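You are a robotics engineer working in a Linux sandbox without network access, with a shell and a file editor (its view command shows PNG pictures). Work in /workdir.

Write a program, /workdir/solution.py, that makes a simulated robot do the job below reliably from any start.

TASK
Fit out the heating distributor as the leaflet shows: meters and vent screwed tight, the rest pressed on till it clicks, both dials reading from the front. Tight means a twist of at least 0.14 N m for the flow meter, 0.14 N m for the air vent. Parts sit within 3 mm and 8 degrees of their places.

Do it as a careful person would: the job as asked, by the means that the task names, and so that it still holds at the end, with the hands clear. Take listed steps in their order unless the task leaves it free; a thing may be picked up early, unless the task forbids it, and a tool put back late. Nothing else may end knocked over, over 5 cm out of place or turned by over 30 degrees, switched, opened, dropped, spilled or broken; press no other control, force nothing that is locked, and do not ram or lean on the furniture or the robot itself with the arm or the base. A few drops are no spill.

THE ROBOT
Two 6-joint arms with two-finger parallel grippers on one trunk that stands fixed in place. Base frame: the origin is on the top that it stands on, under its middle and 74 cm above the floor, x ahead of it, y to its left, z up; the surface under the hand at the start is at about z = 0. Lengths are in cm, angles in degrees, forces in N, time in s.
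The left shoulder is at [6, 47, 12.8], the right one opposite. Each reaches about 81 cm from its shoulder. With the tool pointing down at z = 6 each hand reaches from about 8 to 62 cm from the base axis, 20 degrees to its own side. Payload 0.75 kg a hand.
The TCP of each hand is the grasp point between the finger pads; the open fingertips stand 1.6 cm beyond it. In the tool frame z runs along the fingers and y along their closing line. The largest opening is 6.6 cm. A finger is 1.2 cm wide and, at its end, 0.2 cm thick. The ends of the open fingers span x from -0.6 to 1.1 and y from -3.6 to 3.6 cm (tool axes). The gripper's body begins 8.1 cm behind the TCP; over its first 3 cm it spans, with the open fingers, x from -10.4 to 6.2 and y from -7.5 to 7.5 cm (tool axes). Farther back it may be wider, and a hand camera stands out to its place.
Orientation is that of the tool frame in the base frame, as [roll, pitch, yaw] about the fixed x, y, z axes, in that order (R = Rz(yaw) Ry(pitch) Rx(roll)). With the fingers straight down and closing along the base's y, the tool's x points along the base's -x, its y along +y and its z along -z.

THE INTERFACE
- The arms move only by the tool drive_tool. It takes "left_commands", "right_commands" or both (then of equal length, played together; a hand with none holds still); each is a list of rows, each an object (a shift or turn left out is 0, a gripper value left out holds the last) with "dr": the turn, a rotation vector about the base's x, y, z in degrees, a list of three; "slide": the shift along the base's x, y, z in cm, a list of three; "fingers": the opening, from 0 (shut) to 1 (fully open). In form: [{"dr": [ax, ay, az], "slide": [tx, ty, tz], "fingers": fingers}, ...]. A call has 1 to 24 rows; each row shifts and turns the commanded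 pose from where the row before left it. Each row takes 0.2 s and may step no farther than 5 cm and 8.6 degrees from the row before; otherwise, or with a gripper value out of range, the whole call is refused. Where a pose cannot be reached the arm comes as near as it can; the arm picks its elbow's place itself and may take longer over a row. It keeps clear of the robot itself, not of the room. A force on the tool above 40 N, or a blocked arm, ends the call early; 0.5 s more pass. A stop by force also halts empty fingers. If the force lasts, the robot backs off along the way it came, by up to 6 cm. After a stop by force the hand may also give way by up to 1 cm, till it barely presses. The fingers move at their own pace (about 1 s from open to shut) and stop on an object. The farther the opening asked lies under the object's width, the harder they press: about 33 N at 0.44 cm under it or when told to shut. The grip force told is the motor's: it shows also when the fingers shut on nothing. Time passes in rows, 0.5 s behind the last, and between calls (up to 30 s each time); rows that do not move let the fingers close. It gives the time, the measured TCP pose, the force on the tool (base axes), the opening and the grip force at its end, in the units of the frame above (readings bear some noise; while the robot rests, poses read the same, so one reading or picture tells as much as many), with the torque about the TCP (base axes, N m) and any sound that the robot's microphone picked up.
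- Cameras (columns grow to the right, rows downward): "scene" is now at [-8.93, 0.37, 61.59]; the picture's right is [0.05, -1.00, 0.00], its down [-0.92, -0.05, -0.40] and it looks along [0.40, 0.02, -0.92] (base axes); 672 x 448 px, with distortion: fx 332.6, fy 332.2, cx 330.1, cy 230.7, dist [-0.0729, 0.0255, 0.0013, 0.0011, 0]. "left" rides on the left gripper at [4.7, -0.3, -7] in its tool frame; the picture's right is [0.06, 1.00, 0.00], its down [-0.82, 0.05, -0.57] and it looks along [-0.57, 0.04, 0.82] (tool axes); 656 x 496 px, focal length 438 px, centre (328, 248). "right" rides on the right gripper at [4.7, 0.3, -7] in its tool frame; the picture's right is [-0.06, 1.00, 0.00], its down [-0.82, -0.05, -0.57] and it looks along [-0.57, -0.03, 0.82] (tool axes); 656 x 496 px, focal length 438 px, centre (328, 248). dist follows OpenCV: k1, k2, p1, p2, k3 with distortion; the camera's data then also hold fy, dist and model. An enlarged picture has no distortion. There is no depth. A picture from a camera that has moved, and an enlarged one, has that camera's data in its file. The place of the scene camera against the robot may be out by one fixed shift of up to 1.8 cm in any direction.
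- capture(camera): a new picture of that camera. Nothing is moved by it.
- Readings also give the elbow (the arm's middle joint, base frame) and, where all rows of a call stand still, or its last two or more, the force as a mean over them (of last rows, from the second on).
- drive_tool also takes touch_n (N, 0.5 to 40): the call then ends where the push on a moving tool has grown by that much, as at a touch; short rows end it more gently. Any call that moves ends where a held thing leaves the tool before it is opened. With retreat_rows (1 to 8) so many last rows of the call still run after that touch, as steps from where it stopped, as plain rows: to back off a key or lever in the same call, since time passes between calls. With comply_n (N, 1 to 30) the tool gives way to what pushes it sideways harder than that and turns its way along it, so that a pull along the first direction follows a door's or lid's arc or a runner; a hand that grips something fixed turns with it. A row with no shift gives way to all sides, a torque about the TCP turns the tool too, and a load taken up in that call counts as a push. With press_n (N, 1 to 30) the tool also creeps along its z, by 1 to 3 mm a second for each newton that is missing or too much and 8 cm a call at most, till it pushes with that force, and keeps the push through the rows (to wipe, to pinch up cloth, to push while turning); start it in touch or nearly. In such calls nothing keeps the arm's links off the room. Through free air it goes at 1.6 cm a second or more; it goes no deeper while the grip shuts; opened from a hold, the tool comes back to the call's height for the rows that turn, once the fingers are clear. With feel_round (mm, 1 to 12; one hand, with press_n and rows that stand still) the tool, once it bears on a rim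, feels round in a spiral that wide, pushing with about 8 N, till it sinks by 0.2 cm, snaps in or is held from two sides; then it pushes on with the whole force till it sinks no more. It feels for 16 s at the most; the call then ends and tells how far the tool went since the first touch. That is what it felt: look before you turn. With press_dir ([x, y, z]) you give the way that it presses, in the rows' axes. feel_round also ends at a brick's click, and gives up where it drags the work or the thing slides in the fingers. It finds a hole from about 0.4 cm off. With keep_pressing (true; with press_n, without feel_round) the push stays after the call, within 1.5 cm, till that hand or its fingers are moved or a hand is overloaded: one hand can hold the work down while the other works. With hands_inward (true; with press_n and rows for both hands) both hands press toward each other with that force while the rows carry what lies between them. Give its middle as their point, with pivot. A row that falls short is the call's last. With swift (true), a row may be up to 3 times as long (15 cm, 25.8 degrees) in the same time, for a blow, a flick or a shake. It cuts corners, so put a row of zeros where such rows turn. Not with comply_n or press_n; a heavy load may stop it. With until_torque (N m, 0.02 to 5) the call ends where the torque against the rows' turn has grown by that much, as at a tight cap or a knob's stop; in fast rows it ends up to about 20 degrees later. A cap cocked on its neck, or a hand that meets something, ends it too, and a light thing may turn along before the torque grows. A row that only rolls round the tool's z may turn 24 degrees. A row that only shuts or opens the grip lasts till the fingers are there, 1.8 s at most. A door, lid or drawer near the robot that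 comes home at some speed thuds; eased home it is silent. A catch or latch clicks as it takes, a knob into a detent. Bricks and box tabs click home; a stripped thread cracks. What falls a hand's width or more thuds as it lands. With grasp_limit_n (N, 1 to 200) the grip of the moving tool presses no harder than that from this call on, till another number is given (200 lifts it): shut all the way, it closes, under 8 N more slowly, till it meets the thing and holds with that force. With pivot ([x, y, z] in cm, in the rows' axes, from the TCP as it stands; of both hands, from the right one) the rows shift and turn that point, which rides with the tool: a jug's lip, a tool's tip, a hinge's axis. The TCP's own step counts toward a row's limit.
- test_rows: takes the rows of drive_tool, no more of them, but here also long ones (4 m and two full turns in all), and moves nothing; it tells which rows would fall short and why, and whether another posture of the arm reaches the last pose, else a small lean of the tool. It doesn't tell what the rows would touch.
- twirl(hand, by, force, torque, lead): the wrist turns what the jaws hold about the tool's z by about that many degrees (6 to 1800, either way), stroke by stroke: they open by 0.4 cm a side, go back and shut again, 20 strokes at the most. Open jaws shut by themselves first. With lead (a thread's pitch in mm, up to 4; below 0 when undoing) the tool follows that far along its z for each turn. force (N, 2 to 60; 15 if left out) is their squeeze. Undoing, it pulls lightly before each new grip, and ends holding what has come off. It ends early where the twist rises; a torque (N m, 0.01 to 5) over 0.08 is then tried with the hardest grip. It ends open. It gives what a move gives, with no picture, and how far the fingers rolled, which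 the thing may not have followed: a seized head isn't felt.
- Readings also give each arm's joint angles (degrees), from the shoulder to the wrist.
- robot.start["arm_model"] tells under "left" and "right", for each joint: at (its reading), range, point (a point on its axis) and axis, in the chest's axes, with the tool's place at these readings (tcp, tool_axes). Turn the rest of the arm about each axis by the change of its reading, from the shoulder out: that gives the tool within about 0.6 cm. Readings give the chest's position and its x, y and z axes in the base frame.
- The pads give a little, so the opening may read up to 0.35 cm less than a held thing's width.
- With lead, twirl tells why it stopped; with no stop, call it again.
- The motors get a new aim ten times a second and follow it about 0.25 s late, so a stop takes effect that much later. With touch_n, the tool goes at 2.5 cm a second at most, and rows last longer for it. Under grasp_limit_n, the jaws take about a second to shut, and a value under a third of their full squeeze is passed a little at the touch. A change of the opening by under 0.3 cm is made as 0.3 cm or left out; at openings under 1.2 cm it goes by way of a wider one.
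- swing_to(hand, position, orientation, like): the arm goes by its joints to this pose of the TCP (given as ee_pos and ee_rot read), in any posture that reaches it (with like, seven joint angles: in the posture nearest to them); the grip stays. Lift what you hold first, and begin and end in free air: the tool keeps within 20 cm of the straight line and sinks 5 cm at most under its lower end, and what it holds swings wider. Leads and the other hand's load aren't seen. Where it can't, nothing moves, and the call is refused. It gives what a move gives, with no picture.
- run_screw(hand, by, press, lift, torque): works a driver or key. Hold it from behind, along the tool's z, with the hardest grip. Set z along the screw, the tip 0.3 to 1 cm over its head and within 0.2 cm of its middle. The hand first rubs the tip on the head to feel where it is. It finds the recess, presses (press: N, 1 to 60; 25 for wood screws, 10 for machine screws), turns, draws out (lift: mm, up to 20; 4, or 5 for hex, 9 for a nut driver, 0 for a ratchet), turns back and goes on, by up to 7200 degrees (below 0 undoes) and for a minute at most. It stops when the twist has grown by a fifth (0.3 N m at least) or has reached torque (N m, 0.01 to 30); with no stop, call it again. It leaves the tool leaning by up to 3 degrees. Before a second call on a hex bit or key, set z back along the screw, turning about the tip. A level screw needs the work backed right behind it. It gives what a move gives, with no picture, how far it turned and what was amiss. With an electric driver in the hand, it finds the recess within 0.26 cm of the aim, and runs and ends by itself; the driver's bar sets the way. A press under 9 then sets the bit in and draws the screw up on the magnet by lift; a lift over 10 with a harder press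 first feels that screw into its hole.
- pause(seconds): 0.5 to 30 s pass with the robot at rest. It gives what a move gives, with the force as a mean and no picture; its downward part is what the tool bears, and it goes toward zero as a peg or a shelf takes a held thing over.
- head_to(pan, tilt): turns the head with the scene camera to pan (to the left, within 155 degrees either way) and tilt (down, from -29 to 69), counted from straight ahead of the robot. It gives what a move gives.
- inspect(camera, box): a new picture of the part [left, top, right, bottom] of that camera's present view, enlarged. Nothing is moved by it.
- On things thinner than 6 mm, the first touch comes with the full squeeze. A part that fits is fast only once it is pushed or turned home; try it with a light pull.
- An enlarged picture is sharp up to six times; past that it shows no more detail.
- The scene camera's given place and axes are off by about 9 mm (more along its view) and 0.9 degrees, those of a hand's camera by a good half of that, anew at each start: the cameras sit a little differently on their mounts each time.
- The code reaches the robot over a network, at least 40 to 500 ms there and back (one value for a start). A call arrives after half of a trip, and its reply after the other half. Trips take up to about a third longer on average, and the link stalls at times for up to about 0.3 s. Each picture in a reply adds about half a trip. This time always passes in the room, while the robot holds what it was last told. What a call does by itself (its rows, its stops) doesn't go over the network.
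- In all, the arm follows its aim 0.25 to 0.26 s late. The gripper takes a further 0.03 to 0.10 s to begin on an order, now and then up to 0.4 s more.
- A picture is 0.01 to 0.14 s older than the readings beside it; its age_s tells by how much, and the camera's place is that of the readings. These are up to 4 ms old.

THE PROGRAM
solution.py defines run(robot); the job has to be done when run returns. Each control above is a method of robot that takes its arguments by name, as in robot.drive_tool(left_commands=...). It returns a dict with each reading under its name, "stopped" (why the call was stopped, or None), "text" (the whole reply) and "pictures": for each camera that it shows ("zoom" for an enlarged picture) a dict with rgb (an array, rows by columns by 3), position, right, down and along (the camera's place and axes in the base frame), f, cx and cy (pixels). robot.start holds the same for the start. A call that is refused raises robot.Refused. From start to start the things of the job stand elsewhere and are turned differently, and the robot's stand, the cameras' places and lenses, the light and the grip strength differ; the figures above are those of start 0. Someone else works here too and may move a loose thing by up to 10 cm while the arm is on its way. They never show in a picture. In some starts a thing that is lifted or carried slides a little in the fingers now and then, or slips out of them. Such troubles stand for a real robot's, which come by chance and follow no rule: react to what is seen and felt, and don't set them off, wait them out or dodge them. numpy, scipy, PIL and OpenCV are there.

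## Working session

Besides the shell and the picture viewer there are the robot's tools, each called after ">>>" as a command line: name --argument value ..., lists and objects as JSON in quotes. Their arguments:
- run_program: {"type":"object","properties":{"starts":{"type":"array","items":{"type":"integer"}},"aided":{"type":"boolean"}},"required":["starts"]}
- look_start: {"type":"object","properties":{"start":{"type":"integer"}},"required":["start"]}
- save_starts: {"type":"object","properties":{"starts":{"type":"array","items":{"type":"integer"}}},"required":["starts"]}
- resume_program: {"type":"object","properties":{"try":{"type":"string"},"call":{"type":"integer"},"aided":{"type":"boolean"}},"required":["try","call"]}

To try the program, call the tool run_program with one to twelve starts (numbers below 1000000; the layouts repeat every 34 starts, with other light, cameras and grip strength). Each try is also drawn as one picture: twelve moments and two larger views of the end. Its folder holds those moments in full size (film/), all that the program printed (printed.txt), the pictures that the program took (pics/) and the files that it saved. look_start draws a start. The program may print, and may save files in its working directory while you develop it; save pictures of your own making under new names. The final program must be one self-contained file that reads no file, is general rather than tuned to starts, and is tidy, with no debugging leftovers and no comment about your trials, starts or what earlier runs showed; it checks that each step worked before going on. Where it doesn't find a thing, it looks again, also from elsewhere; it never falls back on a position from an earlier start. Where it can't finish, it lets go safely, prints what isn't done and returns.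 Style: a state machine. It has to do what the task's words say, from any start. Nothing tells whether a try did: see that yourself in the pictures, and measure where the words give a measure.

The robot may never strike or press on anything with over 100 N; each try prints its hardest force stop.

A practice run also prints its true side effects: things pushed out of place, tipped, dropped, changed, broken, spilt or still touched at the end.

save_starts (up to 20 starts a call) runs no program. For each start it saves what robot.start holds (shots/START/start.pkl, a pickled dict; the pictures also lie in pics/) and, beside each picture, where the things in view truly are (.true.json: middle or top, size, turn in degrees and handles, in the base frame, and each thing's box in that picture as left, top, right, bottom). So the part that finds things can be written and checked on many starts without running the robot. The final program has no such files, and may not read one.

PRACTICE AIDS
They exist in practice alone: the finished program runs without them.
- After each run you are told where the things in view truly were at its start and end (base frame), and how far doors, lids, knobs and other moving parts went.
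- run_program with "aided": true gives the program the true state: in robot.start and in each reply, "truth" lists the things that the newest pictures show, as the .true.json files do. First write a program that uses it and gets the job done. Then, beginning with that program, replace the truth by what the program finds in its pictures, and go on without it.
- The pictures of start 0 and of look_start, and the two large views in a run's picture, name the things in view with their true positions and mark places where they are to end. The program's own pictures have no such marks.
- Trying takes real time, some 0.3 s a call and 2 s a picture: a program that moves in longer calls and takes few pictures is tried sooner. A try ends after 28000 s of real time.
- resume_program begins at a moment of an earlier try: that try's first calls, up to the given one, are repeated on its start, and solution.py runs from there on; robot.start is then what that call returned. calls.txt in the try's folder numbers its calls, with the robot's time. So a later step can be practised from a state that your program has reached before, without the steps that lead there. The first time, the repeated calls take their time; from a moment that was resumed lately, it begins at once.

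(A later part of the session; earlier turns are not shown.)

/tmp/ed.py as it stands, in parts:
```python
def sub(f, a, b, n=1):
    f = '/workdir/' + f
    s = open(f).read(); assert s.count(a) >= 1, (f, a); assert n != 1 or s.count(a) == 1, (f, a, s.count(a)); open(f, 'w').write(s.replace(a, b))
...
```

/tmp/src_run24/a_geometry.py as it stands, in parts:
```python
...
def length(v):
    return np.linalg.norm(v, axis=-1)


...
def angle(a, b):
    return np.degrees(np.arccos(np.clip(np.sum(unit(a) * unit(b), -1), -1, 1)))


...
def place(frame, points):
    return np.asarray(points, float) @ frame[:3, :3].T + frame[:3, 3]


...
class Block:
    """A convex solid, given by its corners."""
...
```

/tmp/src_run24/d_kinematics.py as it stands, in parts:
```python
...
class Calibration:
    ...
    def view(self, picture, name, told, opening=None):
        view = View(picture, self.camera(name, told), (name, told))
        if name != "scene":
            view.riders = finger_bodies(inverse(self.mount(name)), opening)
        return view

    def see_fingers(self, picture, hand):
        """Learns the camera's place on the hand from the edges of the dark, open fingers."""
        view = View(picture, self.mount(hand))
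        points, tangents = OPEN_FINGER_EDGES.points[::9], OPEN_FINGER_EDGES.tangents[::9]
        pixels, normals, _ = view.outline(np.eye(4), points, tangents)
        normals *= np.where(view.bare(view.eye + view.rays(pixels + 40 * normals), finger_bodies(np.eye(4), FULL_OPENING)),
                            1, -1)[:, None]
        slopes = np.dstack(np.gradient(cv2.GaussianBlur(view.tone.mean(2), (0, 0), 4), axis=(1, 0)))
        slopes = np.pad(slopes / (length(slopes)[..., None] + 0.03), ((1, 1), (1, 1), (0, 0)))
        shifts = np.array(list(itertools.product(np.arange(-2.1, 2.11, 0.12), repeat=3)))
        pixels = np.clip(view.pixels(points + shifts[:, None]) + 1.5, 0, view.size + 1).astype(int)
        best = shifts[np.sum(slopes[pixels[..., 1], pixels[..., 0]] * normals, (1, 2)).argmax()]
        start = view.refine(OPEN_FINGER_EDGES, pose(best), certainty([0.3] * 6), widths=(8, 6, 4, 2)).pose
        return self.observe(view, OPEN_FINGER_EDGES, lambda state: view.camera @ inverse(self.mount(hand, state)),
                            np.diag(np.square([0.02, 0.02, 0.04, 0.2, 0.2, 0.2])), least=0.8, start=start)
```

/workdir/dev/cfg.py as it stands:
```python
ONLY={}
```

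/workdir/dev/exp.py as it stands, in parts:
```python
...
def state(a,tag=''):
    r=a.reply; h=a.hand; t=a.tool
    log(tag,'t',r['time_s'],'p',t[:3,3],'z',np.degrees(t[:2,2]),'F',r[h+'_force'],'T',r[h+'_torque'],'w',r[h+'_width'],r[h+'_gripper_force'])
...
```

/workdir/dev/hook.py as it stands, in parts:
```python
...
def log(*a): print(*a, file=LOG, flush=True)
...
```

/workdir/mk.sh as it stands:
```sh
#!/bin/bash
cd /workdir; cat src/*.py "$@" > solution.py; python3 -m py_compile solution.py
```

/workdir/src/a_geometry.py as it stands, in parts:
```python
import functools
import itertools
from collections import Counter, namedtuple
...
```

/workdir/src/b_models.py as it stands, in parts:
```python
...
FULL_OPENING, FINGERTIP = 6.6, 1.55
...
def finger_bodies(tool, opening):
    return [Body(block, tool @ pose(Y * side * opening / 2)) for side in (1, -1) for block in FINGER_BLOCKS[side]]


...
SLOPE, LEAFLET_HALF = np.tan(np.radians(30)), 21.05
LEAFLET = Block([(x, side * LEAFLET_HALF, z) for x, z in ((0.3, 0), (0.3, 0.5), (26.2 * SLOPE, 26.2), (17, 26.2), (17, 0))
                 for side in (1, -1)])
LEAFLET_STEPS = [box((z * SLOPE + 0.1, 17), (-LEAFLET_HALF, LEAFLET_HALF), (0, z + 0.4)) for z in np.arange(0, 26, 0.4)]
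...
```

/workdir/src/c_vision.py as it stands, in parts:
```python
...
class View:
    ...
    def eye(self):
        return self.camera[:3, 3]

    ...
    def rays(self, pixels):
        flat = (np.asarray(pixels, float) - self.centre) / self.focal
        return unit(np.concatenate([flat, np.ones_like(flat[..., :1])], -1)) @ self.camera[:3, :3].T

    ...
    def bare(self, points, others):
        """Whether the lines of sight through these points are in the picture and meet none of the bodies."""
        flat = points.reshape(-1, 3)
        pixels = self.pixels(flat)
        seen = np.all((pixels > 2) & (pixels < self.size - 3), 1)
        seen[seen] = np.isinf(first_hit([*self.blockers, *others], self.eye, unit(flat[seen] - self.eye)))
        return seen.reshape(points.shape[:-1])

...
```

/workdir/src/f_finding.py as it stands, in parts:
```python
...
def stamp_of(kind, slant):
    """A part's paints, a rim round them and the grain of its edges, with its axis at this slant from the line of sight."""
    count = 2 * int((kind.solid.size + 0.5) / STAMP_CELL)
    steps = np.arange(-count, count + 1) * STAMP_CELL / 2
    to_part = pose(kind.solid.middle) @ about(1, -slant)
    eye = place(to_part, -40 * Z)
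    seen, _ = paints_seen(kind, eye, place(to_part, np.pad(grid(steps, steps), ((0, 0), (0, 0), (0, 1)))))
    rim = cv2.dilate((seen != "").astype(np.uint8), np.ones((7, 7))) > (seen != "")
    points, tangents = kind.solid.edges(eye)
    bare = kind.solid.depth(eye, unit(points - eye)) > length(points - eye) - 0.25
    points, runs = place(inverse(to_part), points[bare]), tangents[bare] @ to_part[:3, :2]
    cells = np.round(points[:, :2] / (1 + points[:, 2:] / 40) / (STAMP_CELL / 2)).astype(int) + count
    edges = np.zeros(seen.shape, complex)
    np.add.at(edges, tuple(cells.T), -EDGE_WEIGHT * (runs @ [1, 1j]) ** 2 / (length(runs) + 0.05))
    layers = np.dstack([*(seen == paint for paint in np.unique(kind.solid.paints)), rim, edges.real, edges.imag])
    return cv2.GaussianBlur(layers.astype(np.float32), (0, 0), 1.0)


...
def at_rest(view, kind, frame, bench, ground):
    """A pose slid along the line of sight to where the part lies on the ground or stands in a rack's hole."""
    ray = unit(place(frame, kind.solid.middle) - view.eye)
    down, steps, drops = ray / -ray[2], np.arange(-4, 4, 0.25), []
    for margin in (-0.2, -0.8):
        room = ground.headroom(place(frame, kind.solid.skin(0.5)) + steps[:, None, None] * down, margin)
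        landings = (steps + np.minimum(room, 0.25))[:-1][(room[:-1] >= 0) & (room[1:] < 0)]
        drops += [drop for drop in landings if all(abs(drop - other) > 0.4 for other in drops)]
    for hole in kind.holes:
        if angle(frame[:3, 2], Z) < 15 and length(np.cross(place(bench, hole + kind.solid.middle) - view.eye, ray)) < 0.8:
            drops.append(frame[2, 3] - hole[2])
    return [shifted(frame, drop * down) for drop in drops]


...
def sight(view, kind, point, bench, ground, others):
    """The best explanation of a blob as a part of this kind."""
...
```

```bash
cd /workdir && sed -n 1,300p src/i_job.py
```

```text
# ------------------------------------------------------------------- the job

PARKED = {hand: pose((26, SHOULDER[hand][1], 26)) @ POINTING_DOWN for hand in HANDS}
FIRM_GRIP, LIGHT_GRIP = 200, 7      # N
SCREW_GRIP = 16                     # N; this grip slips at a twist that is tight but safe
TIGHT = 0.185                       # N m as read: the 0.14 asked for, and the wrist's own friction
LEAD, THREAD = 0.15 / 360, 1080     # cm for each degree, and degrees until a thread is home
PECKS = [(0, 0, 0)] * 3 + [0.09 * about(2, spin)[:3, 0] for spin in (0, 180, 90, 270)]
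MOST_SETBACKS = 14
# Where each hand looks when a part is missing: a point on its own side, and the spin and the lean of the hand.
TOUR = (((46, 44), 0, 0), ((47, 26), 0, 0), ((43, 7), 0, 0), ((24, 8), 0, 0), ((10, 22), 0, 0), ((28, 30), 0, 0),
        ((30, 52), 0, 0), ((47, 44), 160, 0), ((49, 24), 160, -12), ((48, 9), 160, -22), ((30, 30), 160, 0))


class Job:
    """The state machine. Each state is a method that returns the next one."""

    def __init__(self, robot):
        self.robot = robot
        self.calibration = Calibration(robot.start)
        self.world = World(self.calibration)
        self.arms = {hand: Arm(robot, hand, self.calibration) for hand in HANDS}
        self.arm = self.arms["left"]        # the one at work; the other is parked
        self.task = None                    # the kind and the seat that are being worked on
        self.plan = self.part = self.stance = None
        self.grasp = None                   # the tool's pose in the frame of the part that it holds
        self.stroke = None                  # the grasp and the run of spins that a part is turned with
        self.setbacks = Counter()
        self.searched = set()               # the kinds that the whole table has been searched for

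    def run(self):
        state = self.get_bearings
        while state:
            try:
                self.heed_pops()
                state = state()
            except (Mishap, self.robot.Refused) as mishap:
                state = self.after(state, mishap)

    def after(self, state, mishap):
        print(f"{state.__name__}: {mishap}")
        self.setbacks[self.task] += 1
        if self.setbacks[self.task] > MOST_SETBACKS + 4:
            return self.report if state == self.finish else self.finish
        if self.stance and self.stance.tool is not None:
            self.world.shunned.append(self.stance.tool)
        if self.task is None:
            return self.get_bearings
        return self.come_away if isinstance(mishap, Missed) else self.recover

    def heed_pops(self):
        """What has popped off under the hand is no longer home."""
        clipped = [part for part in self.world.parts if part.home and part.kind not in THREADED]
        if self.arm.clicks < 0 and clipped:
            min(clipped, key=lambda part: length((self.world.pose_of(part) - self.arm.tool)[:2, 3])).home = False
        self.arm.clicks = max(self.arm.clicks, 0)

    # ---- means

    def travel(self, goal, opening=None):
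        """Takes the hand and what it holds over everything else to a pose."""
        points = [BODY_POINTS, finger_points(max(self.arm.opening, opening or 0))[::2]]
        if self.grasp is not None:
            points.append(place(inverse(self.grasp), self.part.kind.solid.skin(1.0)))
        terrain = self.world.terrain([self.part] if self.grasp is not None else [])
        self.arm.follow(way(self.arm.hand, self.arm.joints, goal, np.vstack(points), terrain), opening)

    def park(self):
        if self.arm.miss(PARKED[self.arm.hand]) > 4:
            self.travel(PARKED[self.arm.hand])

    def use(self, hand):
        if hand != self.arm.hand:
            self.park()
            self.arm = self.arms[hand]

    def look(self):
        view = self.arm.look()
        self.follow_part()
        self.world.prepare(view)
        return view

    def scene(self, pan=0):
        """A sharp view of the whole table from the head."""
        self.robot.head_to(pan=pan, tilt=62)
        whole = self.robot.capture(camera="scene")["pictures"]["scene"]
        tiles = [self.robot.inspect(camera="scene", box=[left, top, left + 224, top + 149])["pictures"]["zoom"]
                 for top in (80, 229) for left in (0, 224, 448)]
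        return self.calibration.view(mosaic(whole, tiles), "scene", camera_pose(whole))

    def survey(self):
        """Takes stock of the whole table from the head."""
        self.park()
        view = self.scene()
        if not self.world.prepare(view):
            self.calibration.loosen(DISTRIBUTOR, 2)
            self.world.prepare(view)
        self.world.survey(view)

    def is_holding(self):
        return self.grasp is not None and self.arm.opening > 0.35

    def check_hold(self, view, slack):
        """Sees how the part lies in the fingers, and tells whether that shows. It may have slid by `slack` cm."""
        arm, part = self.arm, self.part
        if not self.is_holding():
            raise Mishap(f"the {part.kind.name} isn't between the fingers")
        frame = self.world.spot_held(view, part, arm.tool, self.grasp, slack)
        if frame is not None:
            self.grasp = squared_up(inverse(frame) @ arm.tool)
            self.follow_part()
        return frame is not None

    def follow_part(self):
        if self.grasp is not None and self.part.seat is None:
            self.part.pose = self.arm.tool @ inverse(self.grasp)

    def close_on(self, goal, frame, force):
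        """Takes hold of the part, whose pose is `frame`, with the tool at the goal."""
        arm, kind = self.arm, self.part.kind
        if arm.miss(goal) > 1:
            arm.glide(backed_off(goal, 0.9))
            arm.glide(goal, pace=0.4)
        arm.settle(goal, 0.6, 1)
        if arm.miss(goal) > 0.6:
            raise Mishap("something is in the fingers' way")
        arm.settle(goal, 0.13)
        tool = arm.tool
        arm.fingers(0, grasp_limit_n=force)
        if not 2 * (kind.neck or kind.radius) - 0.45 < arm.opening < 2 * kind.radius + 0.15:
            raise Missed(f"the fingers didn't close on the {kind.name}")
        self.grasp = squared_up(inverse(frame) @ tool)
        if self.part.seat is None:
            self.grasp[1, 3] = 0

    def draw_off(self, goal, frame):
        """Lifts the part from its seat, with a grip too light to pull what is under it along if that will do."""
        arm, part = self.arm, self.part
        self.close_on(goal, frame, LIGHT_GRIP * (1 + part.tugs))
        part.seat, part.tugs = None, part.tugs + 1
        arm.glide(shifted(arm.tool, (part.kind.mouth + 0.4) * Z), pace=0.15, free=False)
        self.check_hold(self.look(), 0.5)
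        if self.world.seat_at(part.kind, part.pose)[1] < part.kind.mouth:
            raise Mishap(f"the {part.kind.name} sticks on its seat")
        part.balked, part.tugs, self.grasp[1, 3] = False, 0, 0
        arm.fingers(0, grasp_limit_n=FIRM_GRIP)

    def let_go(self, seat=None):
        """Opens the hand, backs off and looks."""
        arm, part = self.arm, self.part
        frame, part.seat = arm.tool @ inverse(self.grasp), seat
        part.pose = tidied(part.kind, frame) if seat is None else inverse(self.world.distributor) @ frame
        if seat is not None:
            part.pose[2, 3] -= min(rise_of(part), 0)
        self.grasp = None
        arm.fingers(self.stance.opening)
        arm.glide(backed_off(arm.tool, 1.5), backed_off(arm.tool, STAND_OFF))
        return self.look()

    def back_off(self):
        """Opens the empty hand and draws it back from the part."""
        if self.part in self.world.parts:
            self.arm.fingers(max(self.arm.opening, 2 * self.part.kind.radius + 0.8))
            self.arm.glide(backed_off(self.arm.tool, 5), pace=0.5)

    def over_seat(self, rise):
        """The tool's pose with the held part square over its seat, spun as the stance has it."""
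        seat = self.plan.seat
        spin = bearing(seat[:3, :3].T @ self.stance.tool[:3, 1]) - 90
        return seat @ pose(Z * rise) @ about(2, spin) @ self.grasp

    def offset(self):
        """Where the held part is, as seen from its seat."""
        return (inverse(self.plan.seat) @ self.arm.tool @ inverse(self.grasp))[:3, 3]

    def bear_down(self, goal, forces, enough):
        """Pushes on the part over its seat, harder and harder, until that is enough."""
        for force in forces:
            if not enough():
                with suppress(Overload):
                    self.arm.push(goal, -force * Z, place(self.plan.seat, self.part.kind.grip.height * Z))

    def check_seated(self, view):
        """Looks at a part that was let go on its seat, and tells whether it may still be about."""
        seen = self.world.spot(view, self.part, SEATED, afresh=True)
        self.setbacks[self.task] += self.part.seat is None
        return seen or not self.world.is_gone(view, self.part)

    def come_to(self, tool):
        """Hovers over the seated part and looks at it. Gives the view if the part is in its seat."""
        self.travel(backed_off(tool, STAND_OFF - 2), self.stance.opening)
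        view = self.look()
        return view if self.check_seated(view) and self.part.seat is not None else None

    def sweep(self, frame, grasp, start, end, lead=0.0, **options):
        """Spins the hand about a part's axis."""
        spins = line(start, end, 7.4)[1:]
        self.arm.follow([joints_toward(self.arm.hand, frame @ pose(Z * lead * (spin - start)) @ about(2, spin) @ grasp)
                         for spin in spins], **options)

    def misturn(self, view):
        """By how much the seated dial has to be turned to read from the front, or None."""
        frame = faced(view, self.part.kind, self.world.pose_of(self.part))
        return None if frame is None else wrap(bearing(self.plan.seat[:3, 0]) - bearing(frame[:3, 0]))

    def open_tasks(self):
        """The seats that are to be filled next: those of the first kind in the leaflet that has any left."""
        world = self.world
        tasks = [(kind, index) for kind in KINDS for index in range(len(kind.seats))
                 if world.is_ready(kind, index) and not world.is_home(kind, index)
                 and self.setbacks[kind, index] <= MOST_SETBACKS]
        return [task for task in tasks if task[0] is tasks[0][0]]

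    def next_task(self, tasks, stray):
        """For a stray part the seat that it has been tried in least; else one begun, or the farthest from the supply."""
        world = self.world
        if stray:
            return min((task for task in tasks if task[0] is stray.kind), default=(stray.kind, stray.seat),
                       key=lambda task: (stray.refused.count(task[1]), world.seated(*task) not in (None, stray)))
        begun = [task for task in tasks if world.seated(*task)] or [task for task in tasks if task == self.task]
        if begun:
            return begun[0]
        supply = SHOULDER["left" if sum(part.pose[1, 3] for part in world.loose(tasks[0][0])) > 0 else "right"]
        return max(tasks, key=lambda task: length(world.seat(*task)[:3, 3] - supply))

    # ---- states

    def get_bearings(self):
        """Finds the furniture and the parts, and learns the errors of cameras and joints."""
        world = self.world
        for hand, arm in self.arms.items():
            self.calibration.see_fingers(self.robot.start["pictures"][hand], hand)
            arm.follow([joints_for(hand, PARKED[hand])])
        for pan in (0, 12, -12):
            scene = self.scene(pan)
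            if world.find_sites(scene):
                break
        else:
            print("The distributor can't be found.")
            return self.report
        world.survey(scene)
        for hand, side in zip(HANDS, (1, -1)):
            self.use(hand)
            middle = world.distributor[:3, 3] + 8 * Z
            for shift, distance, spin, lean in (((0, 5), 25, 0, 10), ((0, 7), 20, 45, 0), ((-2, 3), 20, -40, 20)):
                self.travel(looking_at(hand, middle + (shift[0], side * shift[1], 0), distance, spin, lean))
                world.learn_sites(self.arm.look())
            self.travel(looking_at(hand, (30, side * 32, 1), 32))
            world.learn_sites(self.arm.look())
        scene.camera = self.calibration.camera(*scene.source)
        world.learn_sites(scene)
        world.find_leaflet(scene)
        world.parts.clear()
        world.survey(scene)
        return self.choose

    def choose(self):
        """Takes up the next seat in the leaflet's order, and the part that is easiest to bring there."""
        world = self.world
        for arm in self.arms.values():
            arm.clicks = 0
        tasks, stray = self.open_tasks(), next(filter(world.is_astray, world.parts), None)
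        if not tasks and not stray:
            return self.finish
        self.task = kind, index = self.next_task(tasks, stray)
        seated = world.seated(kind, index)
        parts = [stray or seated] if stray or seated else world.loose(kind)
        if not parts or not (stray or seated) and world.missing(kind) > 0 and kind not in self.searched:
            return self.search
        fetch = bool(stray or not seated)
        self.plan = Plan(world, kind, index, fetch, aside=fetch and seated not in (None, stray))
        stances = {part: self.plan.best_pick(part, self.arms) for part in parts}
        self.part = min(parts, key=lambda part: min(stances[part].cost, 99) - part.trust - world.urgency(part)
                        + world.mismatch(part, index))
        self.stance = stances[self.part]
        if np.isinf(self.stance.cost):
            return self.make_room
        if fetch:
            return self.approach
        return self.turn if kind in TURNED else self.press_on_top

    def search(self):
        """Looks for the missing parts from the head, and then with the hands from all over the table."""
        world, kind = self.world, self.task[0]
        self.survey()
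        sides = list(zip(HANDS, (1, -1)))[::1 if kind in (METER, *HOOPS) else -1]
        for (hand, side), ((x, y), spin, lean) in itertools.product(sides, TOUR):
            if world.missing(kind) <= 0:
                return self.choose
            self.use(hand)
            self.travel(looking_at(hand, (x, side * y, 1), 30, side * spin, lean), FULL_OPENING)
            world.fill_in(self.look())
        self.searched.add(kind)
        if not world.loose(kind):
            world.blanks.clear()
            self.setbacks[self.task] += 5
        return self.choose

    def make_room(self):
        """Looks closely at a part that the hands can't get at, and takes up a loose one that lies in the way."""
```

```bash
cd /workdir && sed -n 301,600p src/i_job.py; cat dev/hook.py
```

```text
        world, part = self.world, self.part
        self.setbacks[self.task] += 2
        middle = world.middle_of(part)
        self.use(min(HANDS, key=lambda hand: length(middle - SHOULDER[hand])))
        self.travel(looking_at(self.arm.hand, middle, 24, 50 * np.sin(self.setbacks[self.task])), FULL_OPENING)
        view = self.look()
        if not world.spot(view, part, ROUGHLY, afresh=True):
            return self.lost
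        world.check_neighbours(view, part)
        if np.isinf(self.plan.best_pick(part, self.arms).cost):
            for other in world.neighbours(part, 9):
                plan = Plan(world, other.kind, 0, fetch=True, aside=True)
                stance = plan.best_pick(other, self.arms)
                if np.isfinite(stance.cost):
                    self.plan, self.part, self.stance = plan, other, stance
                    return self.approach
        return self.choose

    def approach(self):
        """Hovers over the part and looks at it from near by."""
        for inertia in (0.4, 1.5, 4, 8):
            self.use(self.stance.hand)
            self.travel(backed_off(self.stance.tool, STAND_OFF), self.stance.opening)
            view = self.look()
            if not self.world.spot(view, self.part, ROUGHLY, afresh=True):
                return self.lost
            self.world.check_neighbours(view, self.part)
            self.stance = self.plan.best_pick(self.part, self.arms, inertia)
            if np.isinf(self.stance.cost):
                break
            if self.stance.hand == self.arm.hand and self.arm.miss(backed_off(self.stance.tool, STAND_OFF)) < 2:
                return self.pick
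        raise Mishap(f"no way to take hold of this {self.part.kind.name}")

    def lost(self):
        """Gives up a part that isn't where it was thought to be, and looks for it near by and from the head."""
        world, kind = self.world, self.part.kind
        world.forget(self.part)
        self.part = None
        self.setbacks[self.task] += 0.7
        world.fill_in(self.look())
        if world.missing(kind) > 0:
            self.survey()
        return self.choose

    def pick(self):
        arm, world, part = self.arm, self.world, self.part
        before = world.grasp_frame(part)
        arm.glide(backed_off(self.stance.tool, STAND_OFF - 1), backed_off(self.stance.tool, 3),
                  opening=self.stance.opening)
        if not world.spot(self.look(), part, NEARLY):
            raise Mishap(f"the {part.kind.name} isn't where it was")
        frame, grip = world.grasp_frame(part), part.kind.grip.height * Z
        change = pose(place(frame, grip), turn_between(before[:3, 2], frame[:3, 2])) @ pose(-place(before, grip))
        if part.seat is None:
            self.close_on(change @ self.stance.tool, frame, FIRM_GRIP)
        else:
            self.draw_off(change @ self.stance.tool, frame)
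        arm.glide(shifted(arm.tool, max(3, part.kind.entry - 1) * Z), pace=0.5)
        self.check_hold(self.look(), 0.2)
        return self.carry

    def carry(self):
        """Brings the held part over its seat, or over a place on the table to take it anew from."""
        kind, seen = self.part.kind, True
        allowed = self.task in self.open_tasks() and not self.plan.aside
        for attempt in range(4):
            stance, is_seat = self.plan.best_drop(self.part, self.arm, self.grasp, allowed)
            if np.isinf(stance.cost):
                break
            self.stance, over = stance, shifted(stance.tool, Z * (kind.entry + 1.5 if is_seat else 2.5))
            if attempt and self.arm.miss(over) < 1.5:
                if is_seat and not seen and self.setbacks[self.task] < 3:
                    break
                return self.perch if is_seat else self.set_down
            self.travel(over)
            seen = self.check_hold(self.look(), 0.35)
        return self.put_away

    def put_away(self):
        """Brings a part that can't go on as it is held over some bare place."""
        self.setbacks[self.task] += 1
        self.stance = self.plan.any_drop(self.part, self.arm, self.grasp)
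        self.travel(shifted(self.stance.tool, 2.5 * Z))
        return self.set_down

    def set_down(self):
        goal = self.stance.tool
        self.arm.glide(shifted(goal, 0.6 * Z))
        self.arm.settle(shifted(goal, 0.5 * Z), 0.2, 2)
        self.arm.glide(shifted(goal, -0.2 * Z), pace=0.2, free=False)
        self.setbacks[self.task] += 0.6
        return self.choose if self.world.spot(self.let_go(), self.part, ROUGHLY, afresh=True) else self.lost

    def perch(self):
        """Lowers the held part into its seat, lifting it and aiming again if it lands on the rim."""
        arm, kind = self.arm, self.part.kind
        if self.offset()[2] > kind.entry:
            arm.settle(self.over_seat(kind.entry + 0.6), 0.25, upright=0.4)
        for aside in PECKS:
            arm.glide(shifted(self.over_seat(kind.mouth + 0.45), aside))
            self.check_hold(self.look(), 0.15)
            if arm.clicks < 0:
                raise Mishap(f"something has popped off under the {kind.name}")
            arm.settle(shifted(self.over_seat(kind.mouth + 0.3), aside), 0.08, upright=0.35)
            with suppress(Overload):
                arm.glide(shifted(self.over_seat(kind.mouth - 0.65), aside), pace=0.2, free=False)
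                if self.offset()[2] < kind.mouth - (0.05 if kind.tread else 0.2):
                    arm.glide(self.over_seat(kind.perch - 0.55), pace=0.2, free=False)
                    self.bear_down(self.over_seat(kind.perch - 0.3), (2, 4, 7, 11) if kind.tread else (2, 4),
                                   lambda: self.offset()[2] < kind.perch)
            if self.offset()[2] < kind.perch:
                self.check_hold(self.look(), 0.15)
                if self.offset()[2] < kind.perch + 0.15 or arm.clicked:
                    break
        else:
            raise Mishap(f"the {kind.name} doesn't go into its seat")
        if arm.clicked and kind.tread or self.plan.finishing[arm.hand][nearest_lean(self.grasp)] < self.plan.regrasp:
            return self.press
        return self.choose if self.check_seated(self.let_go(self.plan.index)) else self.lost

    def press(self):
        """Pushes the held part straight down until it clicks, as hard as the grip allows."""
        arm = self.arm
        self.bear_down(self.over_seat(0.05), (6, 11, 16, 19), lambda: arm.clicked or self.offset()[2] < -0.25)
        if self.offset()[2] > self.part.kind.mouth:
            raise Mishap(f"the {self.part.kind.name} has come out of its seat")
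        return self.pressed(self.let_go(self.plan.index))

    def press_on_top(self):
        """Pushes a part that rests in its seat home with the fingertips."""
        part, kind = self.part, self.part.kind
        self.use(self.stance.hand)
        arm = self.arm
        if not self.come_to(shifted(on_top(kind, self.plan.seat, self.stance.tool), rise_of(part) * Z)):
            return self.lost if part.seat is not None else self.choose
        goal = on_top(kind, self.plan.seat, self.stance.tool)
        rise = max(rise_of(part), 0) + kind.radius * np.sin(np.radians(angle(part.pose[:3, 2], Z)))
        over = shifted(goal, max(rise + 0.5, kind.mouth + 0.4 - kind.tread[1]) * Z)
        for _ in range(3):
            arm.glide(shifted(over, 0.5 * Z), opening=2 * kind.tread[0])
            arm.settle(over, 0.12, upright=0.4)
            arm.glide(shifted(goal, -0.2 * Z), pace=0.2, free=False)
            if arm.tool[2, 3] - goal[2, 3] < rise + 0.55:
                break
        self.bear_down(goal, range(12, 33 if part.seat in part.refused else 25, 4), lambda: arm.clicked)
        part.home = arm.clicked
        if not part.home:
            part.balked, part.refused = kind is ACTUATOR or part.seat in part.refused, (*part.refused, part.seat)
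            self.world.shunned.append(self.stance.tool)
        arm.glide(shifted(arm.tool, Z), backed_off(goal, STAND_OFF), pace=0.5)
        arm.fingers(self.stance.opening)
        part.pose = pose(kind.seats[part.seat])
        return self.pressed(self.look())

    def pressed(self, view):
        """A part is home if it has clicked and isn't seen to stand proud."""
        part, seen = self.part, self.check_seated(view)
        part.home = self.arm.clicked and part.seat is not None and rise_of(part) < 0.45
        if not part.home:
            self.setbacks[self.task] += 1.5
        return self.choose if seen or part.home else self.lost

    def turn(self):
        """Prepares to turn a part that rests in its seat."""
        hand, grasp, spins, opening = self.plan.best_stroke(self.part)
        self.use(hand)
        self.stroke = grasp, spins
        self.stance = Stance(0, hand, self.world.grasp_frame(self.part) @ about(2, spins[0]) @ grasp, opening)
        return self.screw if self.part.kind in THREADED else self.face

    def screw(self):
        """Screws the part in stroke by stroke, until the fingers slip on it at a tight twist."""
        arm, part, (grasp, spins) = self.arm, self.part, self.stroke
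        if not self.come_to(self.stance.tool):
            return self.lost if part.seat is not None else self.choose
        rise, tight = np.clip(rise_of(part), 0, part.kind.perch), 0
        while tight < 2:
            if part.turned > 2.5 * THREAD:
                part.turned = 0
                raise Mishap(f"the {part.kind.name} doesn't get tight")
            frame, spin = self.plan.seat @ pose(Z * rise), spins[0]
            self.close_on(frame @ about(2, spin) @ grasp, frame, SCREW_GRIP + 4 * (part.turned > 1.4 * THREAD))
            held = about(2, -spin) @ inverse(frame) @ arm.tool
            while spin > spins[-1] and tight < 2:
                step = min(12 if tight else 30 if part.turned > THREAD - 130 else 80, spin - spins[-1])
                self.sweep(self.plan.seat @ pose(Z * (rise - 0.1)), held, spin, spin - step, LEAD, free=False)
                spin, rise, part.turned = spin - step, max(rise - LEAD * step, 0), part.turned + step
                tight = tight + 1 if arm.torque[2] > TIGHT else 0
                if length(self.offset()[:2]) > 0.28:
                    break
            if tight < 2:
                self.grasp = None
                arm.fingers(self.stance.opening)
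                self.sweep(self.plan.seat @ pose(Z * rise), grasp, spin, spins[0])
                self.look()
        self.check_seated(self.let_go(part.seat))
        part.home = part.seat is not None and rise_of(part) < (0.45 if part.turned > 0.7 * THREAD else 0.3)
        if not part.home:
            raise Mishap(f"the {part.kind.name} is tight but not home")
        return self.choose

    def face(self):
        """Turns a dial in its socket until it reads from the front, and keeps hold of it."""
        arm, part, (grasp, spins) = self.arm, self.part, self.stroke
        middle, half = spins.mean(), np.ptp(spins) / 2
        spin = middle
        for _ in range(6):
            view = self.come_to(self.world.grasp_frame(part) @ about(2, spin) @ grasp)
            if not view:
                return self.lost if part.seat is not None else self.choose
            wrong = self.misturn(view)
            if wrong is None:
                spin = middle + half * (0.6 if spin <= middle else -0.6)
                continue
            step = np.clip(wrong, -2 * half, 2 * half)
            start = np.clip(middle - step / 2, middle - half, middle + half)
            frame = self.world.grasp_frame(part)
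            self.sweep(frame, backed_off(grasp, STAND_OFF - 2), spin, start)
            self.close_on(frame @ about(2, start) @ grasp, frame, FIRM_GRIP)
            held, spin = about(2, -start) @ inverse(frame) @ arm.tool, start + step
            self.sweep(frame, held, start, spin, free=False)
            part.pose = inverse(self.world.distributor) @ arm.tool @ inverse(self.grasp)
            wrong = self.misturn(self.look())
            if wrong is not None and abs(wrong) < 12:
                self.stance = self.stance._replace(tool=frame @ about(2, wrong) @ inverse(frame) @ arm.tool)
                return self.press
            self.let_go(part.seat)
        part.balked = True
        raise Mishap(f"the {part.kind.name} can't be turned to the front")

    def recover(self):
        """Gets the hand clear after a mishap, and takes stock."""
        arm, part = self.arm, self.part
        if not self.is_holding():
            dropped, self.grasp = self.grasp is not None and part.seat is None, None
            self.back_off()
            if dropped:
                return self.lost
            if self.setbacks[self.task] > 4:
                self.survey()
            return self.choose
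        self.check_hold(self.look(), 0.5)
        frame = arm.tool @ inverse(self.grasp)
        seat, rise = self.world.seat_at(part.kind, frame)
        if rise < (part.kind.mouth if part.balked else part.kind.perch + 0.15):
            view = self.let_go(seat)
            return self.pressed(view) if part.kind.tread else self.choose
        part.pose, part.seat, part.balked = frame, None, False
        arm.glide(shifted(arm.tool, Z * max(1, part.kind.entry + 1 - rise)), pace=0.5)
        self.check_hold(self.look(), 0.5)
        return self.carry if self.setbacks[self.task] % 4 < 3 else self.put_away

    def come_away(self):
        """Backs off from a part that the fingers have missed, and looks whether it is there."""
        self.back_off()
        return self.choose if self.world.spot(self.look(), self.part, ROUGHLY, afresh=True) else self.lost

    def finish(self):
        """Sets down what is still held and takes both hands clear."""
        if self.is_holding():
            if self.part.seat is None:
                self.put_away()
                self.arm.glide(self.stance.tool, pace=0.2, free=False)
            self.let_go(self.part.seat)
        self.park()
        return self.report

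    def report(self):
        undone = [f"{kind.name} {index + 1}" for kind in KINDS for index in range(len(kind.seats))
                  if not self.world.is_home(kind, index)]
        print("Not done: " + ", ".join(undone) if undone else "The distributor is fitted out.")


def run(robot):
    Job(robot).run()


# ======== dev hook
import os, sys, time, traceback, resource
np.set_printoptions(precision=2, suppress=True, linewidth=200)
LOG = open('log.txt', 'w')
def log(*a): print(*a, file=LOG, flush=True)
class Spy:
    def __init__(s, r): s.r = r; s.start = r.start; s.Refused = r.Refused; s.n = 0; s.t = 0; s.truth = r.start.get('truth'); s.last = r.start; s.said = ''
    def __getattr__(s, name):
        def call(**k):
            x = getattr(s.r, name)(**k); s.n += 1; s.t = x.get('time_s', s.t); s.truth = x.get('truth', s.truth)
            if 'left_width' in x: s.last = x
            extra = [l for l in x['text'].split('\n') if l.strip() and not l.startswith(('left_', 'right_', 'time_s', 'chest', 'head pan', 'stops so far', 'left joints', 'right joints'))]
            extra = [l for l in extra if 'joints allow a turn' not in l]
            if extra and (name == 'drive_tool' or x.get('heard')): log('  #%d' % s.n, name, '|'.join(extra)[:300])
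            return x
        return call
J = [None]
def rel_truth(kind, p):
    R = J[0].robot
    if not R.truth: return ''
    D = [t for t in R.truth if t['name'] == 'heating distributor'][0]; G = J[0].calibration.site(DISTRIBUTOR) @ inverse(pose([*D['centre'][:2], 0]) @ about(2, D['yaw']))
    L = [t for t in R.truth if t['name'] == kind.name and length(place(G, t['centre']) - p) < 2]
    return ' TRUE %s tilt %s yaw %s z %s' % (place(G, L[0]['centre']) - p, L[0]['tilt'], L[0]['yaw'], L[0]['foot_top_z']) if L else ''
def draw(v, solid, T, img, col, others=()):
    P, _ = v.open_edges(solid, T, others)
    for u in v.pixels(place(T, P))[::2]: cv2.circle(img, (int(u[0] * 16), int(u[1] * 16)), 10, col, -1, cv2.LINE_AA, 4)
def snap(view, tag):
    W = J[0].world; img = np.clip(view.rgb / max(1, view.gain[1]) if view.source[0] == 'scene' else view.rgb, 0, 255).astype(np.uint8)
    if view.source[0] == 'scene':
        for p in W.parts: draw(view, p.kind.solid, W.pose_of(p), img, (0, 255, 0))
    else:
        p = J[0].part
        if p: draw(view, p.kind.solid, W.pose_of(p), img, (0, 255, 0), W.occluders([p]))
    cv2.putText(img, '%d %s' % (J[0].robot.n, tag), (5, 22), 0, 0.7, (255, 255, 0), 2); cv2.imwrite('v%04d.jpg' % J[0].robot.n, img[..., ::-1], [cv2.IMWRITE_JPEG_QUALITY, 80])
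def wrap_(cls, name, after=None, before=None):
    f = getattr(cls, name)
    @functools.wraps(f)
    def g(self, *a, **k):
        c = before(self, *a, **k) if before else None
        r = f(self, *a, **k)
        if after: after(self, r, c, *a, **k)
        return r
    setattr(cls, name, g)
def head(name):
    def b(j, *a):
        p = j.part; s = j.stance
        log('%s #%d t%.0f cpu%.0f' % (name.upper(), j.robot.n, j.robot.t, time.process_time()), j.task and (j.task[0].name, j.task[1]), j.arm.hand, 'sb%.1f' % j.setbacks[j.task],
            *(['at', j.world.middle_of(p), 'tilt %.0f' % angle(j.world.pose_of(p)[:3, 2], Z), 'cost %.1f' % s.cost, s.hand, 'slant %.0f' % angle(s.tool[:3, 2], -Z), 'open %.1f' % s.opening, 'elbow %.0f' % joints_for(s.hand, s.tool)[2]] if p and s and s.tool is not None and p in j.world.parts and name in ('approach', 'pick', 'perch', 'set_down', 'press_on_top') else []))
    return b
for n in 'draw_off get_bearings choose search approach lost pick carry put_away set_down perch press turn screw face recover finish make_room come_away press_on_top'.split():
    if hasattr(Job, n): wrap_(Job, n, before=head(n))
LAST = [None]; TRK = []
def a_track(W, r, c, *a, **k): TRK.append(r); LAST[0] = max(TRK, key=lambda s: 2 * s.support + s.agreement)
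wrap_(World, 'track', a_track)
def dump(view, tag, **more):
    import pickle
    j = J[0]; W = j.world
    pickle.dump(dict(rgb=np.clip(view.rgb, 0, 255).astype(np.uint8), f=view.focal, c=view.centre, camera=view.camera, gain=view.gain, name=view.source[0], opening=j.arm.opening, tool=j.arm.tool, mount=j.calibration.mount(j.arm.hand), sites=(W.distributor, W.bench, W.leaflet), parts=[(p.kind.name, p.pose, p.trust, p.seat, p.home, p is j.part) for p in W.parts], **more), open('d%04d_%s.pkl' % (j.robot.n, tag), 'wb'))
def sq(s): return 'sup %.2f agr %.2f shr %.2f n%d' % (s.support, s.agreement, s.share, len(TRK)) if s else '-'
def a_spot(W, r, c, view, part, *a, **k):
    if part is J[0].part:
        f = W.pose_of(part); log('   spot #%d' % J[0].robot.n, r, sq(LAST[0]), 'moved', W.middle_of(part) - c[0], '%.0f' % angle(f[:3, 2], c[1]), 'tilt %.0f' % angle(f[:3, 2], Z), *(['seat', part.pose[:3, 3] - part.kind.seats[part.seat]] if part.seat is not None else []), rel_truth(part.kind, W.middle_of(part))); snap(view, 'spot %s' % r); r or dump(view, 'spot')
wrap_(World, 'spot', a_spot, lambda W, view, part, *a, **k: (W.middle_of(part), W.pose_of(part)[:3, 2], TRK.clear()))
def a_prep(W, r, c, view):
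    d = twist_to(c, W.distributor)
    if r and (length(d[:3]) > 0.15 or r.support < 0.6): log('   D', '%.2f' % r.support, r.count, d)
    if not r and length(J[0].arm.tool[:3, 3] - W.distributor[:3, 3]) < 22 and J[0].arm.tool[2, 3] > 10: log('   D none')
wrap_(World, 'prepare', a_prep, lambda W, view: W.distributor)
def a_surv(W, r, c, view):
    if view.source[0] == 'scene' or len(W.parts) != c: log('   survey', view.source[0], [len(W.loose(k)) for k in ALL], 'missing', [W.missing(k) for k in ALL]); snap(view, 'survey'); view.source[0] == 'scene' and any(W.missing(k) for k in ALL) and dump(view, 'survey')
wrap_(World, 'survey', a_surv, lambda W, *a, **k: len(W.parts)); wrap_(World, 'fill_in', a_surv, lambda W, *a, **k: len(W.parts))
def a_hold(j, r, c, view, slack):
    a, b = inverse(c), inverse(j.grasp); m = j.part.kind.grip.height * Z
    log('   hold #%d' % j.robot.n, r, sq(LAST[0]), 'moved', place(b, m) - place(a, m), 'turn %.1f' % angle(a[:3, 2], b[:3, 2]), 'grip', place(b, m), 'w %.2f' % j.arm.opening, rel_truth(j.part.kind, j.world.middle_of(j.part))); snap(view, 'hold %s' % r); (r and len(TRK) < 2) or dump(view, 'hold', grasp=c)
wrap_(Job, 'check_hold', a_hold, lambda j, *a: (TRK.clear(), j.grasp)[1])
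def armstate(a):
    r = J[0].robot.last; return 'F %s T %s w %.2f/%.0f' % (r[a.hand + '_force'], r[a.hand + '_torque'], a.opening, r[a.hand + '_gripper_force'])
def seatstate(j):
    T = inverse(j.plan.seat) @ j.arm.tool @ inverse(j.grasp); return 'rel %s %s' % (T[:3, 3], np.degrees(T[:2, 2]))
wrap_(Arm, 'glide', lambda a, r, c, *g, **k: k.get('free') is False and log('   down #%d' % J[0].robot.n, twist_to(g[-1], a.tool)[:3], seatstate(J[0]) if J[0].grasp is not None and length(J[0].offset()) < 4 else '', armstate(a)))
wrap_(Arm, 'push', lambda a, r, c, goal, force, point: log('   push', force[2], seatstate(J[0]) if J[0].grasp is not None else twist_to(goal, a.tool), armstate(a)))
wrap_(Arm, 'fingers', lambda a, r, c, o, **k: o == 0 and log('   shut #%d' % J[0].robot.n, 'tool moved', twist_to(c, a.tool)[:3], armstate(a)), lambda a, *x, **k: a.tool)
wrap_(Arm, 'settle', lambda a, r, c, goal, tol, *x, **k: tol < 0.5 and log('   settle', J[0].robot.n - c, twist_to(a.tool, goal)[:3]), lambda *x, **k: J[0].robot.n)
wrap_(Job, 'sweep', lambda j, r, c, frame, grasp, start, end, *a, **k: j.grasp is not None and log('   sweep %.0f>%.0f' % (start, end), 'turned %.0f' % j.part.turned, 'off', twist_to(frame @ about(2, end) @ grasp, j.arm.tool)[:3], armstate(j.arm)))
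wrap_(Job, 'misturn', lambda j, r, c, view: (log('   misturn', r), snap(view, 'misturn %s' % r)))
wrap_(Job, 'pressed', lambda j, r, c, view: j.part.kind in DIALS and j.part.seat is not None and j.misturn(view))
wrap_(Job, 'after', before=lambda j, state, m: log('MISHAP #%d' % j.robot.n, state.__name__, m))
LAGS = []
wrap_(Arm, 'follow', lambda a, r, c, path, *x, **k: k.get('free', True) and LAGS.append((a.hand, path[-1], a.joints, c)), lambda a, *x, **k: a.joints)
ALL = KINDS
def run(robot):
    import pickle, glob
    cfg = {}; exec(open('/workdir/dev/cfg.py').read(), globals(), cfg)
    start = next((int(f.split('/')[-2]) for f in glob.glob('/workdir/shots/*/start.pkl') if cfg['ONLY'].get(int(f.split('/')[-2])) and pickle.load(open(f, 'rb'))['pictures']['scene']['f'] == robot.start['pictures']['scene']['f']), None)
    J[0] = job = Job(Spy(robot))
    if start is not None:
        keep = cfg['ONLY'][start]
        for k in ALL:
            for i in range(len(k.seats)):
                if k not in keep and (k, i) not in keep: job.setbacks[k, i] = 99
    try: job.run()
    except Exception: log(traceback.format_exc()); print('CRASH', traceback.format_exc()[-400:])
    log('END #%d t%.0f cpu%.0f mem%d' % (job.robot.n, job.robot.t, time.process_time(), resource.getrusage(resource.RUSAGE_SELF).ru_maxrss / 1024), job.calibration.state)
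    pickle.dump(LAGS, open('lags.pkl', 'wb'))
```

```bash
cd /workdir && ./mk.sh && awk 'length > 120 {print FILENAME": "FNR": "length}' src/*.py; python3 -m pyflakes solution.py 2>&1 | head; python3 - <<'E'
import re,ast
s=open('/workdir/solution.py').read()
t=ast.parse(s)
names=set()
for n in ast.walk(t):
    if isinstance(n,(ast.FunctionDef,ast.ClassDef)): names.add(n.name)
    if isinstance(n,ast.Name) and isinstance(n.ctx,ast.Store): names.add(n.id)
    if isinstance(n,ast.Attribute) and isinstance(n.ctx,ast.Store): names.add(n.attr)
    if isinstance(n,ast.arg): names.add(n.arg)
for n in sorted(names):
    c=len(re.findall(r'\b'+n+r'\b',s))
    if c<2: print('unused',n)
E
cat dev/cfg.py; cat dev/ed.py; ls runs | tail -30; df -h /workdir | tail -1
```

```text
src/b_models.py: 86: 122
src/d_kinematics.py: 180: 123
src/f_finding.py: 71: 123
src/f_finding.py: 164: 122
src/i_job.py: 215: 121
python3.13: No module named pyflakes
unused __post_init__
ONLY={}
def sub(f, a, b, n=1):
    f = '/workdir/' + f
    s = open(f).read(); assert s.count(a) >= 1, (f, a); assert n != 1 or s.count(a) == 1, (f, a, s.count(a)); open(f, 'w').write(s.replace(a, b))
def between(f, a, z, b):
    """replace from the start of a up to (not including) z"""
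    f = '/workdir/' + f
    s = open(f).read(); assert s.count(a) == 1, (f, a, s.count(a)); i = s.index(a); j = s.index(z, i + len(a)); open(f, 'w').write(s[:i] + b + s[j:])
023_start44
023_start45
023_start46
023_start47
023_start48
023_start50
024_start0
024_start1
024_start10
024_start11
024_start12
024_start13
024_start14
024_start15
024_start16
024_start4
024_start8
024_start9
025_start1
025_start2
025_start3
025_start34
025_start36
025_start37
025_start39
025_start40
025_start49
025_start5
025_start6
025_start7
/dev/vda        252G  8.8G   73G  11% /
```

```bash
cd /workdir && cp -r src /tmp/src_pre26 && cd dev && python3 - <<'E'
from ed import *
sub('src/a_geometry.py', 'import functools\n', '''"""Fits out the heating distributor: flow meters, air vent, lock collars, adaptor rings, actuator heads and dials.

The distributor, the bench and the parts are found by fitting their shapes to the edges and colours in the
pictures; the same fits calibrate the cameras and the arms. Each part is picked up, brought into its seat (by way
of the table where one hand or one grasp won't do), and screwed tight or pressed till it clicks. The state
machine is the class Job, at the end of the file.
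"""

import functools
''')
sub('src/b_models.py', '''LEAFLET = Block([(x, side * LEAFLET_HALF, z) for x, z in ((0.3, 0), (0.3, 0.5), (26.2 * SLOPE, 26.2), (17, 26.2), (17, 0))
                 for side in (1, -1)])''', '''LEAFLET = Block([(x, side * LEAFLET_HALF, z) for side in (1, -1)
                 for x, z in ((0.3, 0), (0.3, 0.5), (26.2 * SLOPE, 26.2), (17, 26.2), (17, 0))])''')
sub('src/d_kinematics.py', '''        normals *= np.where(view.bare(view.eye + view.rays(pixels + 40 * normals), finger_bodies(np.eye(4), FULL_OPENING)),
                            1, -1)[:, None]
''', '''        outward = view.bare(view.eye + view.rays(pixels + 40 * normals), finger_bodies(np.eye(4), FULL_OPENING))
        normals *= np.where(outward, 1, -1)[:, None]
''')
sub('src/f_finding.py', '''"""A part's paints, a rim round them and the grain of its edges, with its axis at this slant from the line of sight."""''',
 '''"""A part's paints, a rim round them and the grain of its edges, its axis at this slant to the line of sight."""''')
sub('src/f_finding.py', '''        if angle(frame[:3, 2], Z) < 15 and length(np.cross(place(bench, hole + kind.solid.middle) - view.eye, ray)) < 0.8:
''', '''        aside = length(np.cross(place(bench, hole + kind.solid.middle) - view.eye, ray))
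        if angle(frame[:3, 2], Z) < 15 and aside < 0.8:
''')
sub('src/i_job.py', '''"""For a stray part the seat that it has been tried in least; else one begun, or the farthest from the supply."""''',
 '''"""For a stray part the seat that it was tried in least; else one begun, or the farthest from the supply."""''')
sub('src/i_job.py', '''            except (Mishap, self.robot.Refused) as mishap:
''', '''            except (Mishap, self.robot.Refused, ValueError, IndexError) as mishap:
''')
sub('dev/hook.py', '''log('MISHAP #%d' % j.robot.n, state.__name__, m))''', '''log('MISHAP #%d' % j.robot.n, state.__name__, m, *([] if isinstance(m, Mishap) else ['PYERR', traceback.format_exc()])))''')
E
cd .. && ./mk.sh dev/hook.py && awk 'length > 120 {print FILENAME": "FNR": "length}' src/*.py; python3 -c "import numpy as np; print(np.linalg.LinAlgError.__mro__)"
```

```text
(<class 'numpy.linalg.LinAlgError'>, <class 'ValueError'>, <class 'Exception'>, <class 'BaseException'>, <class 'object'>)
```

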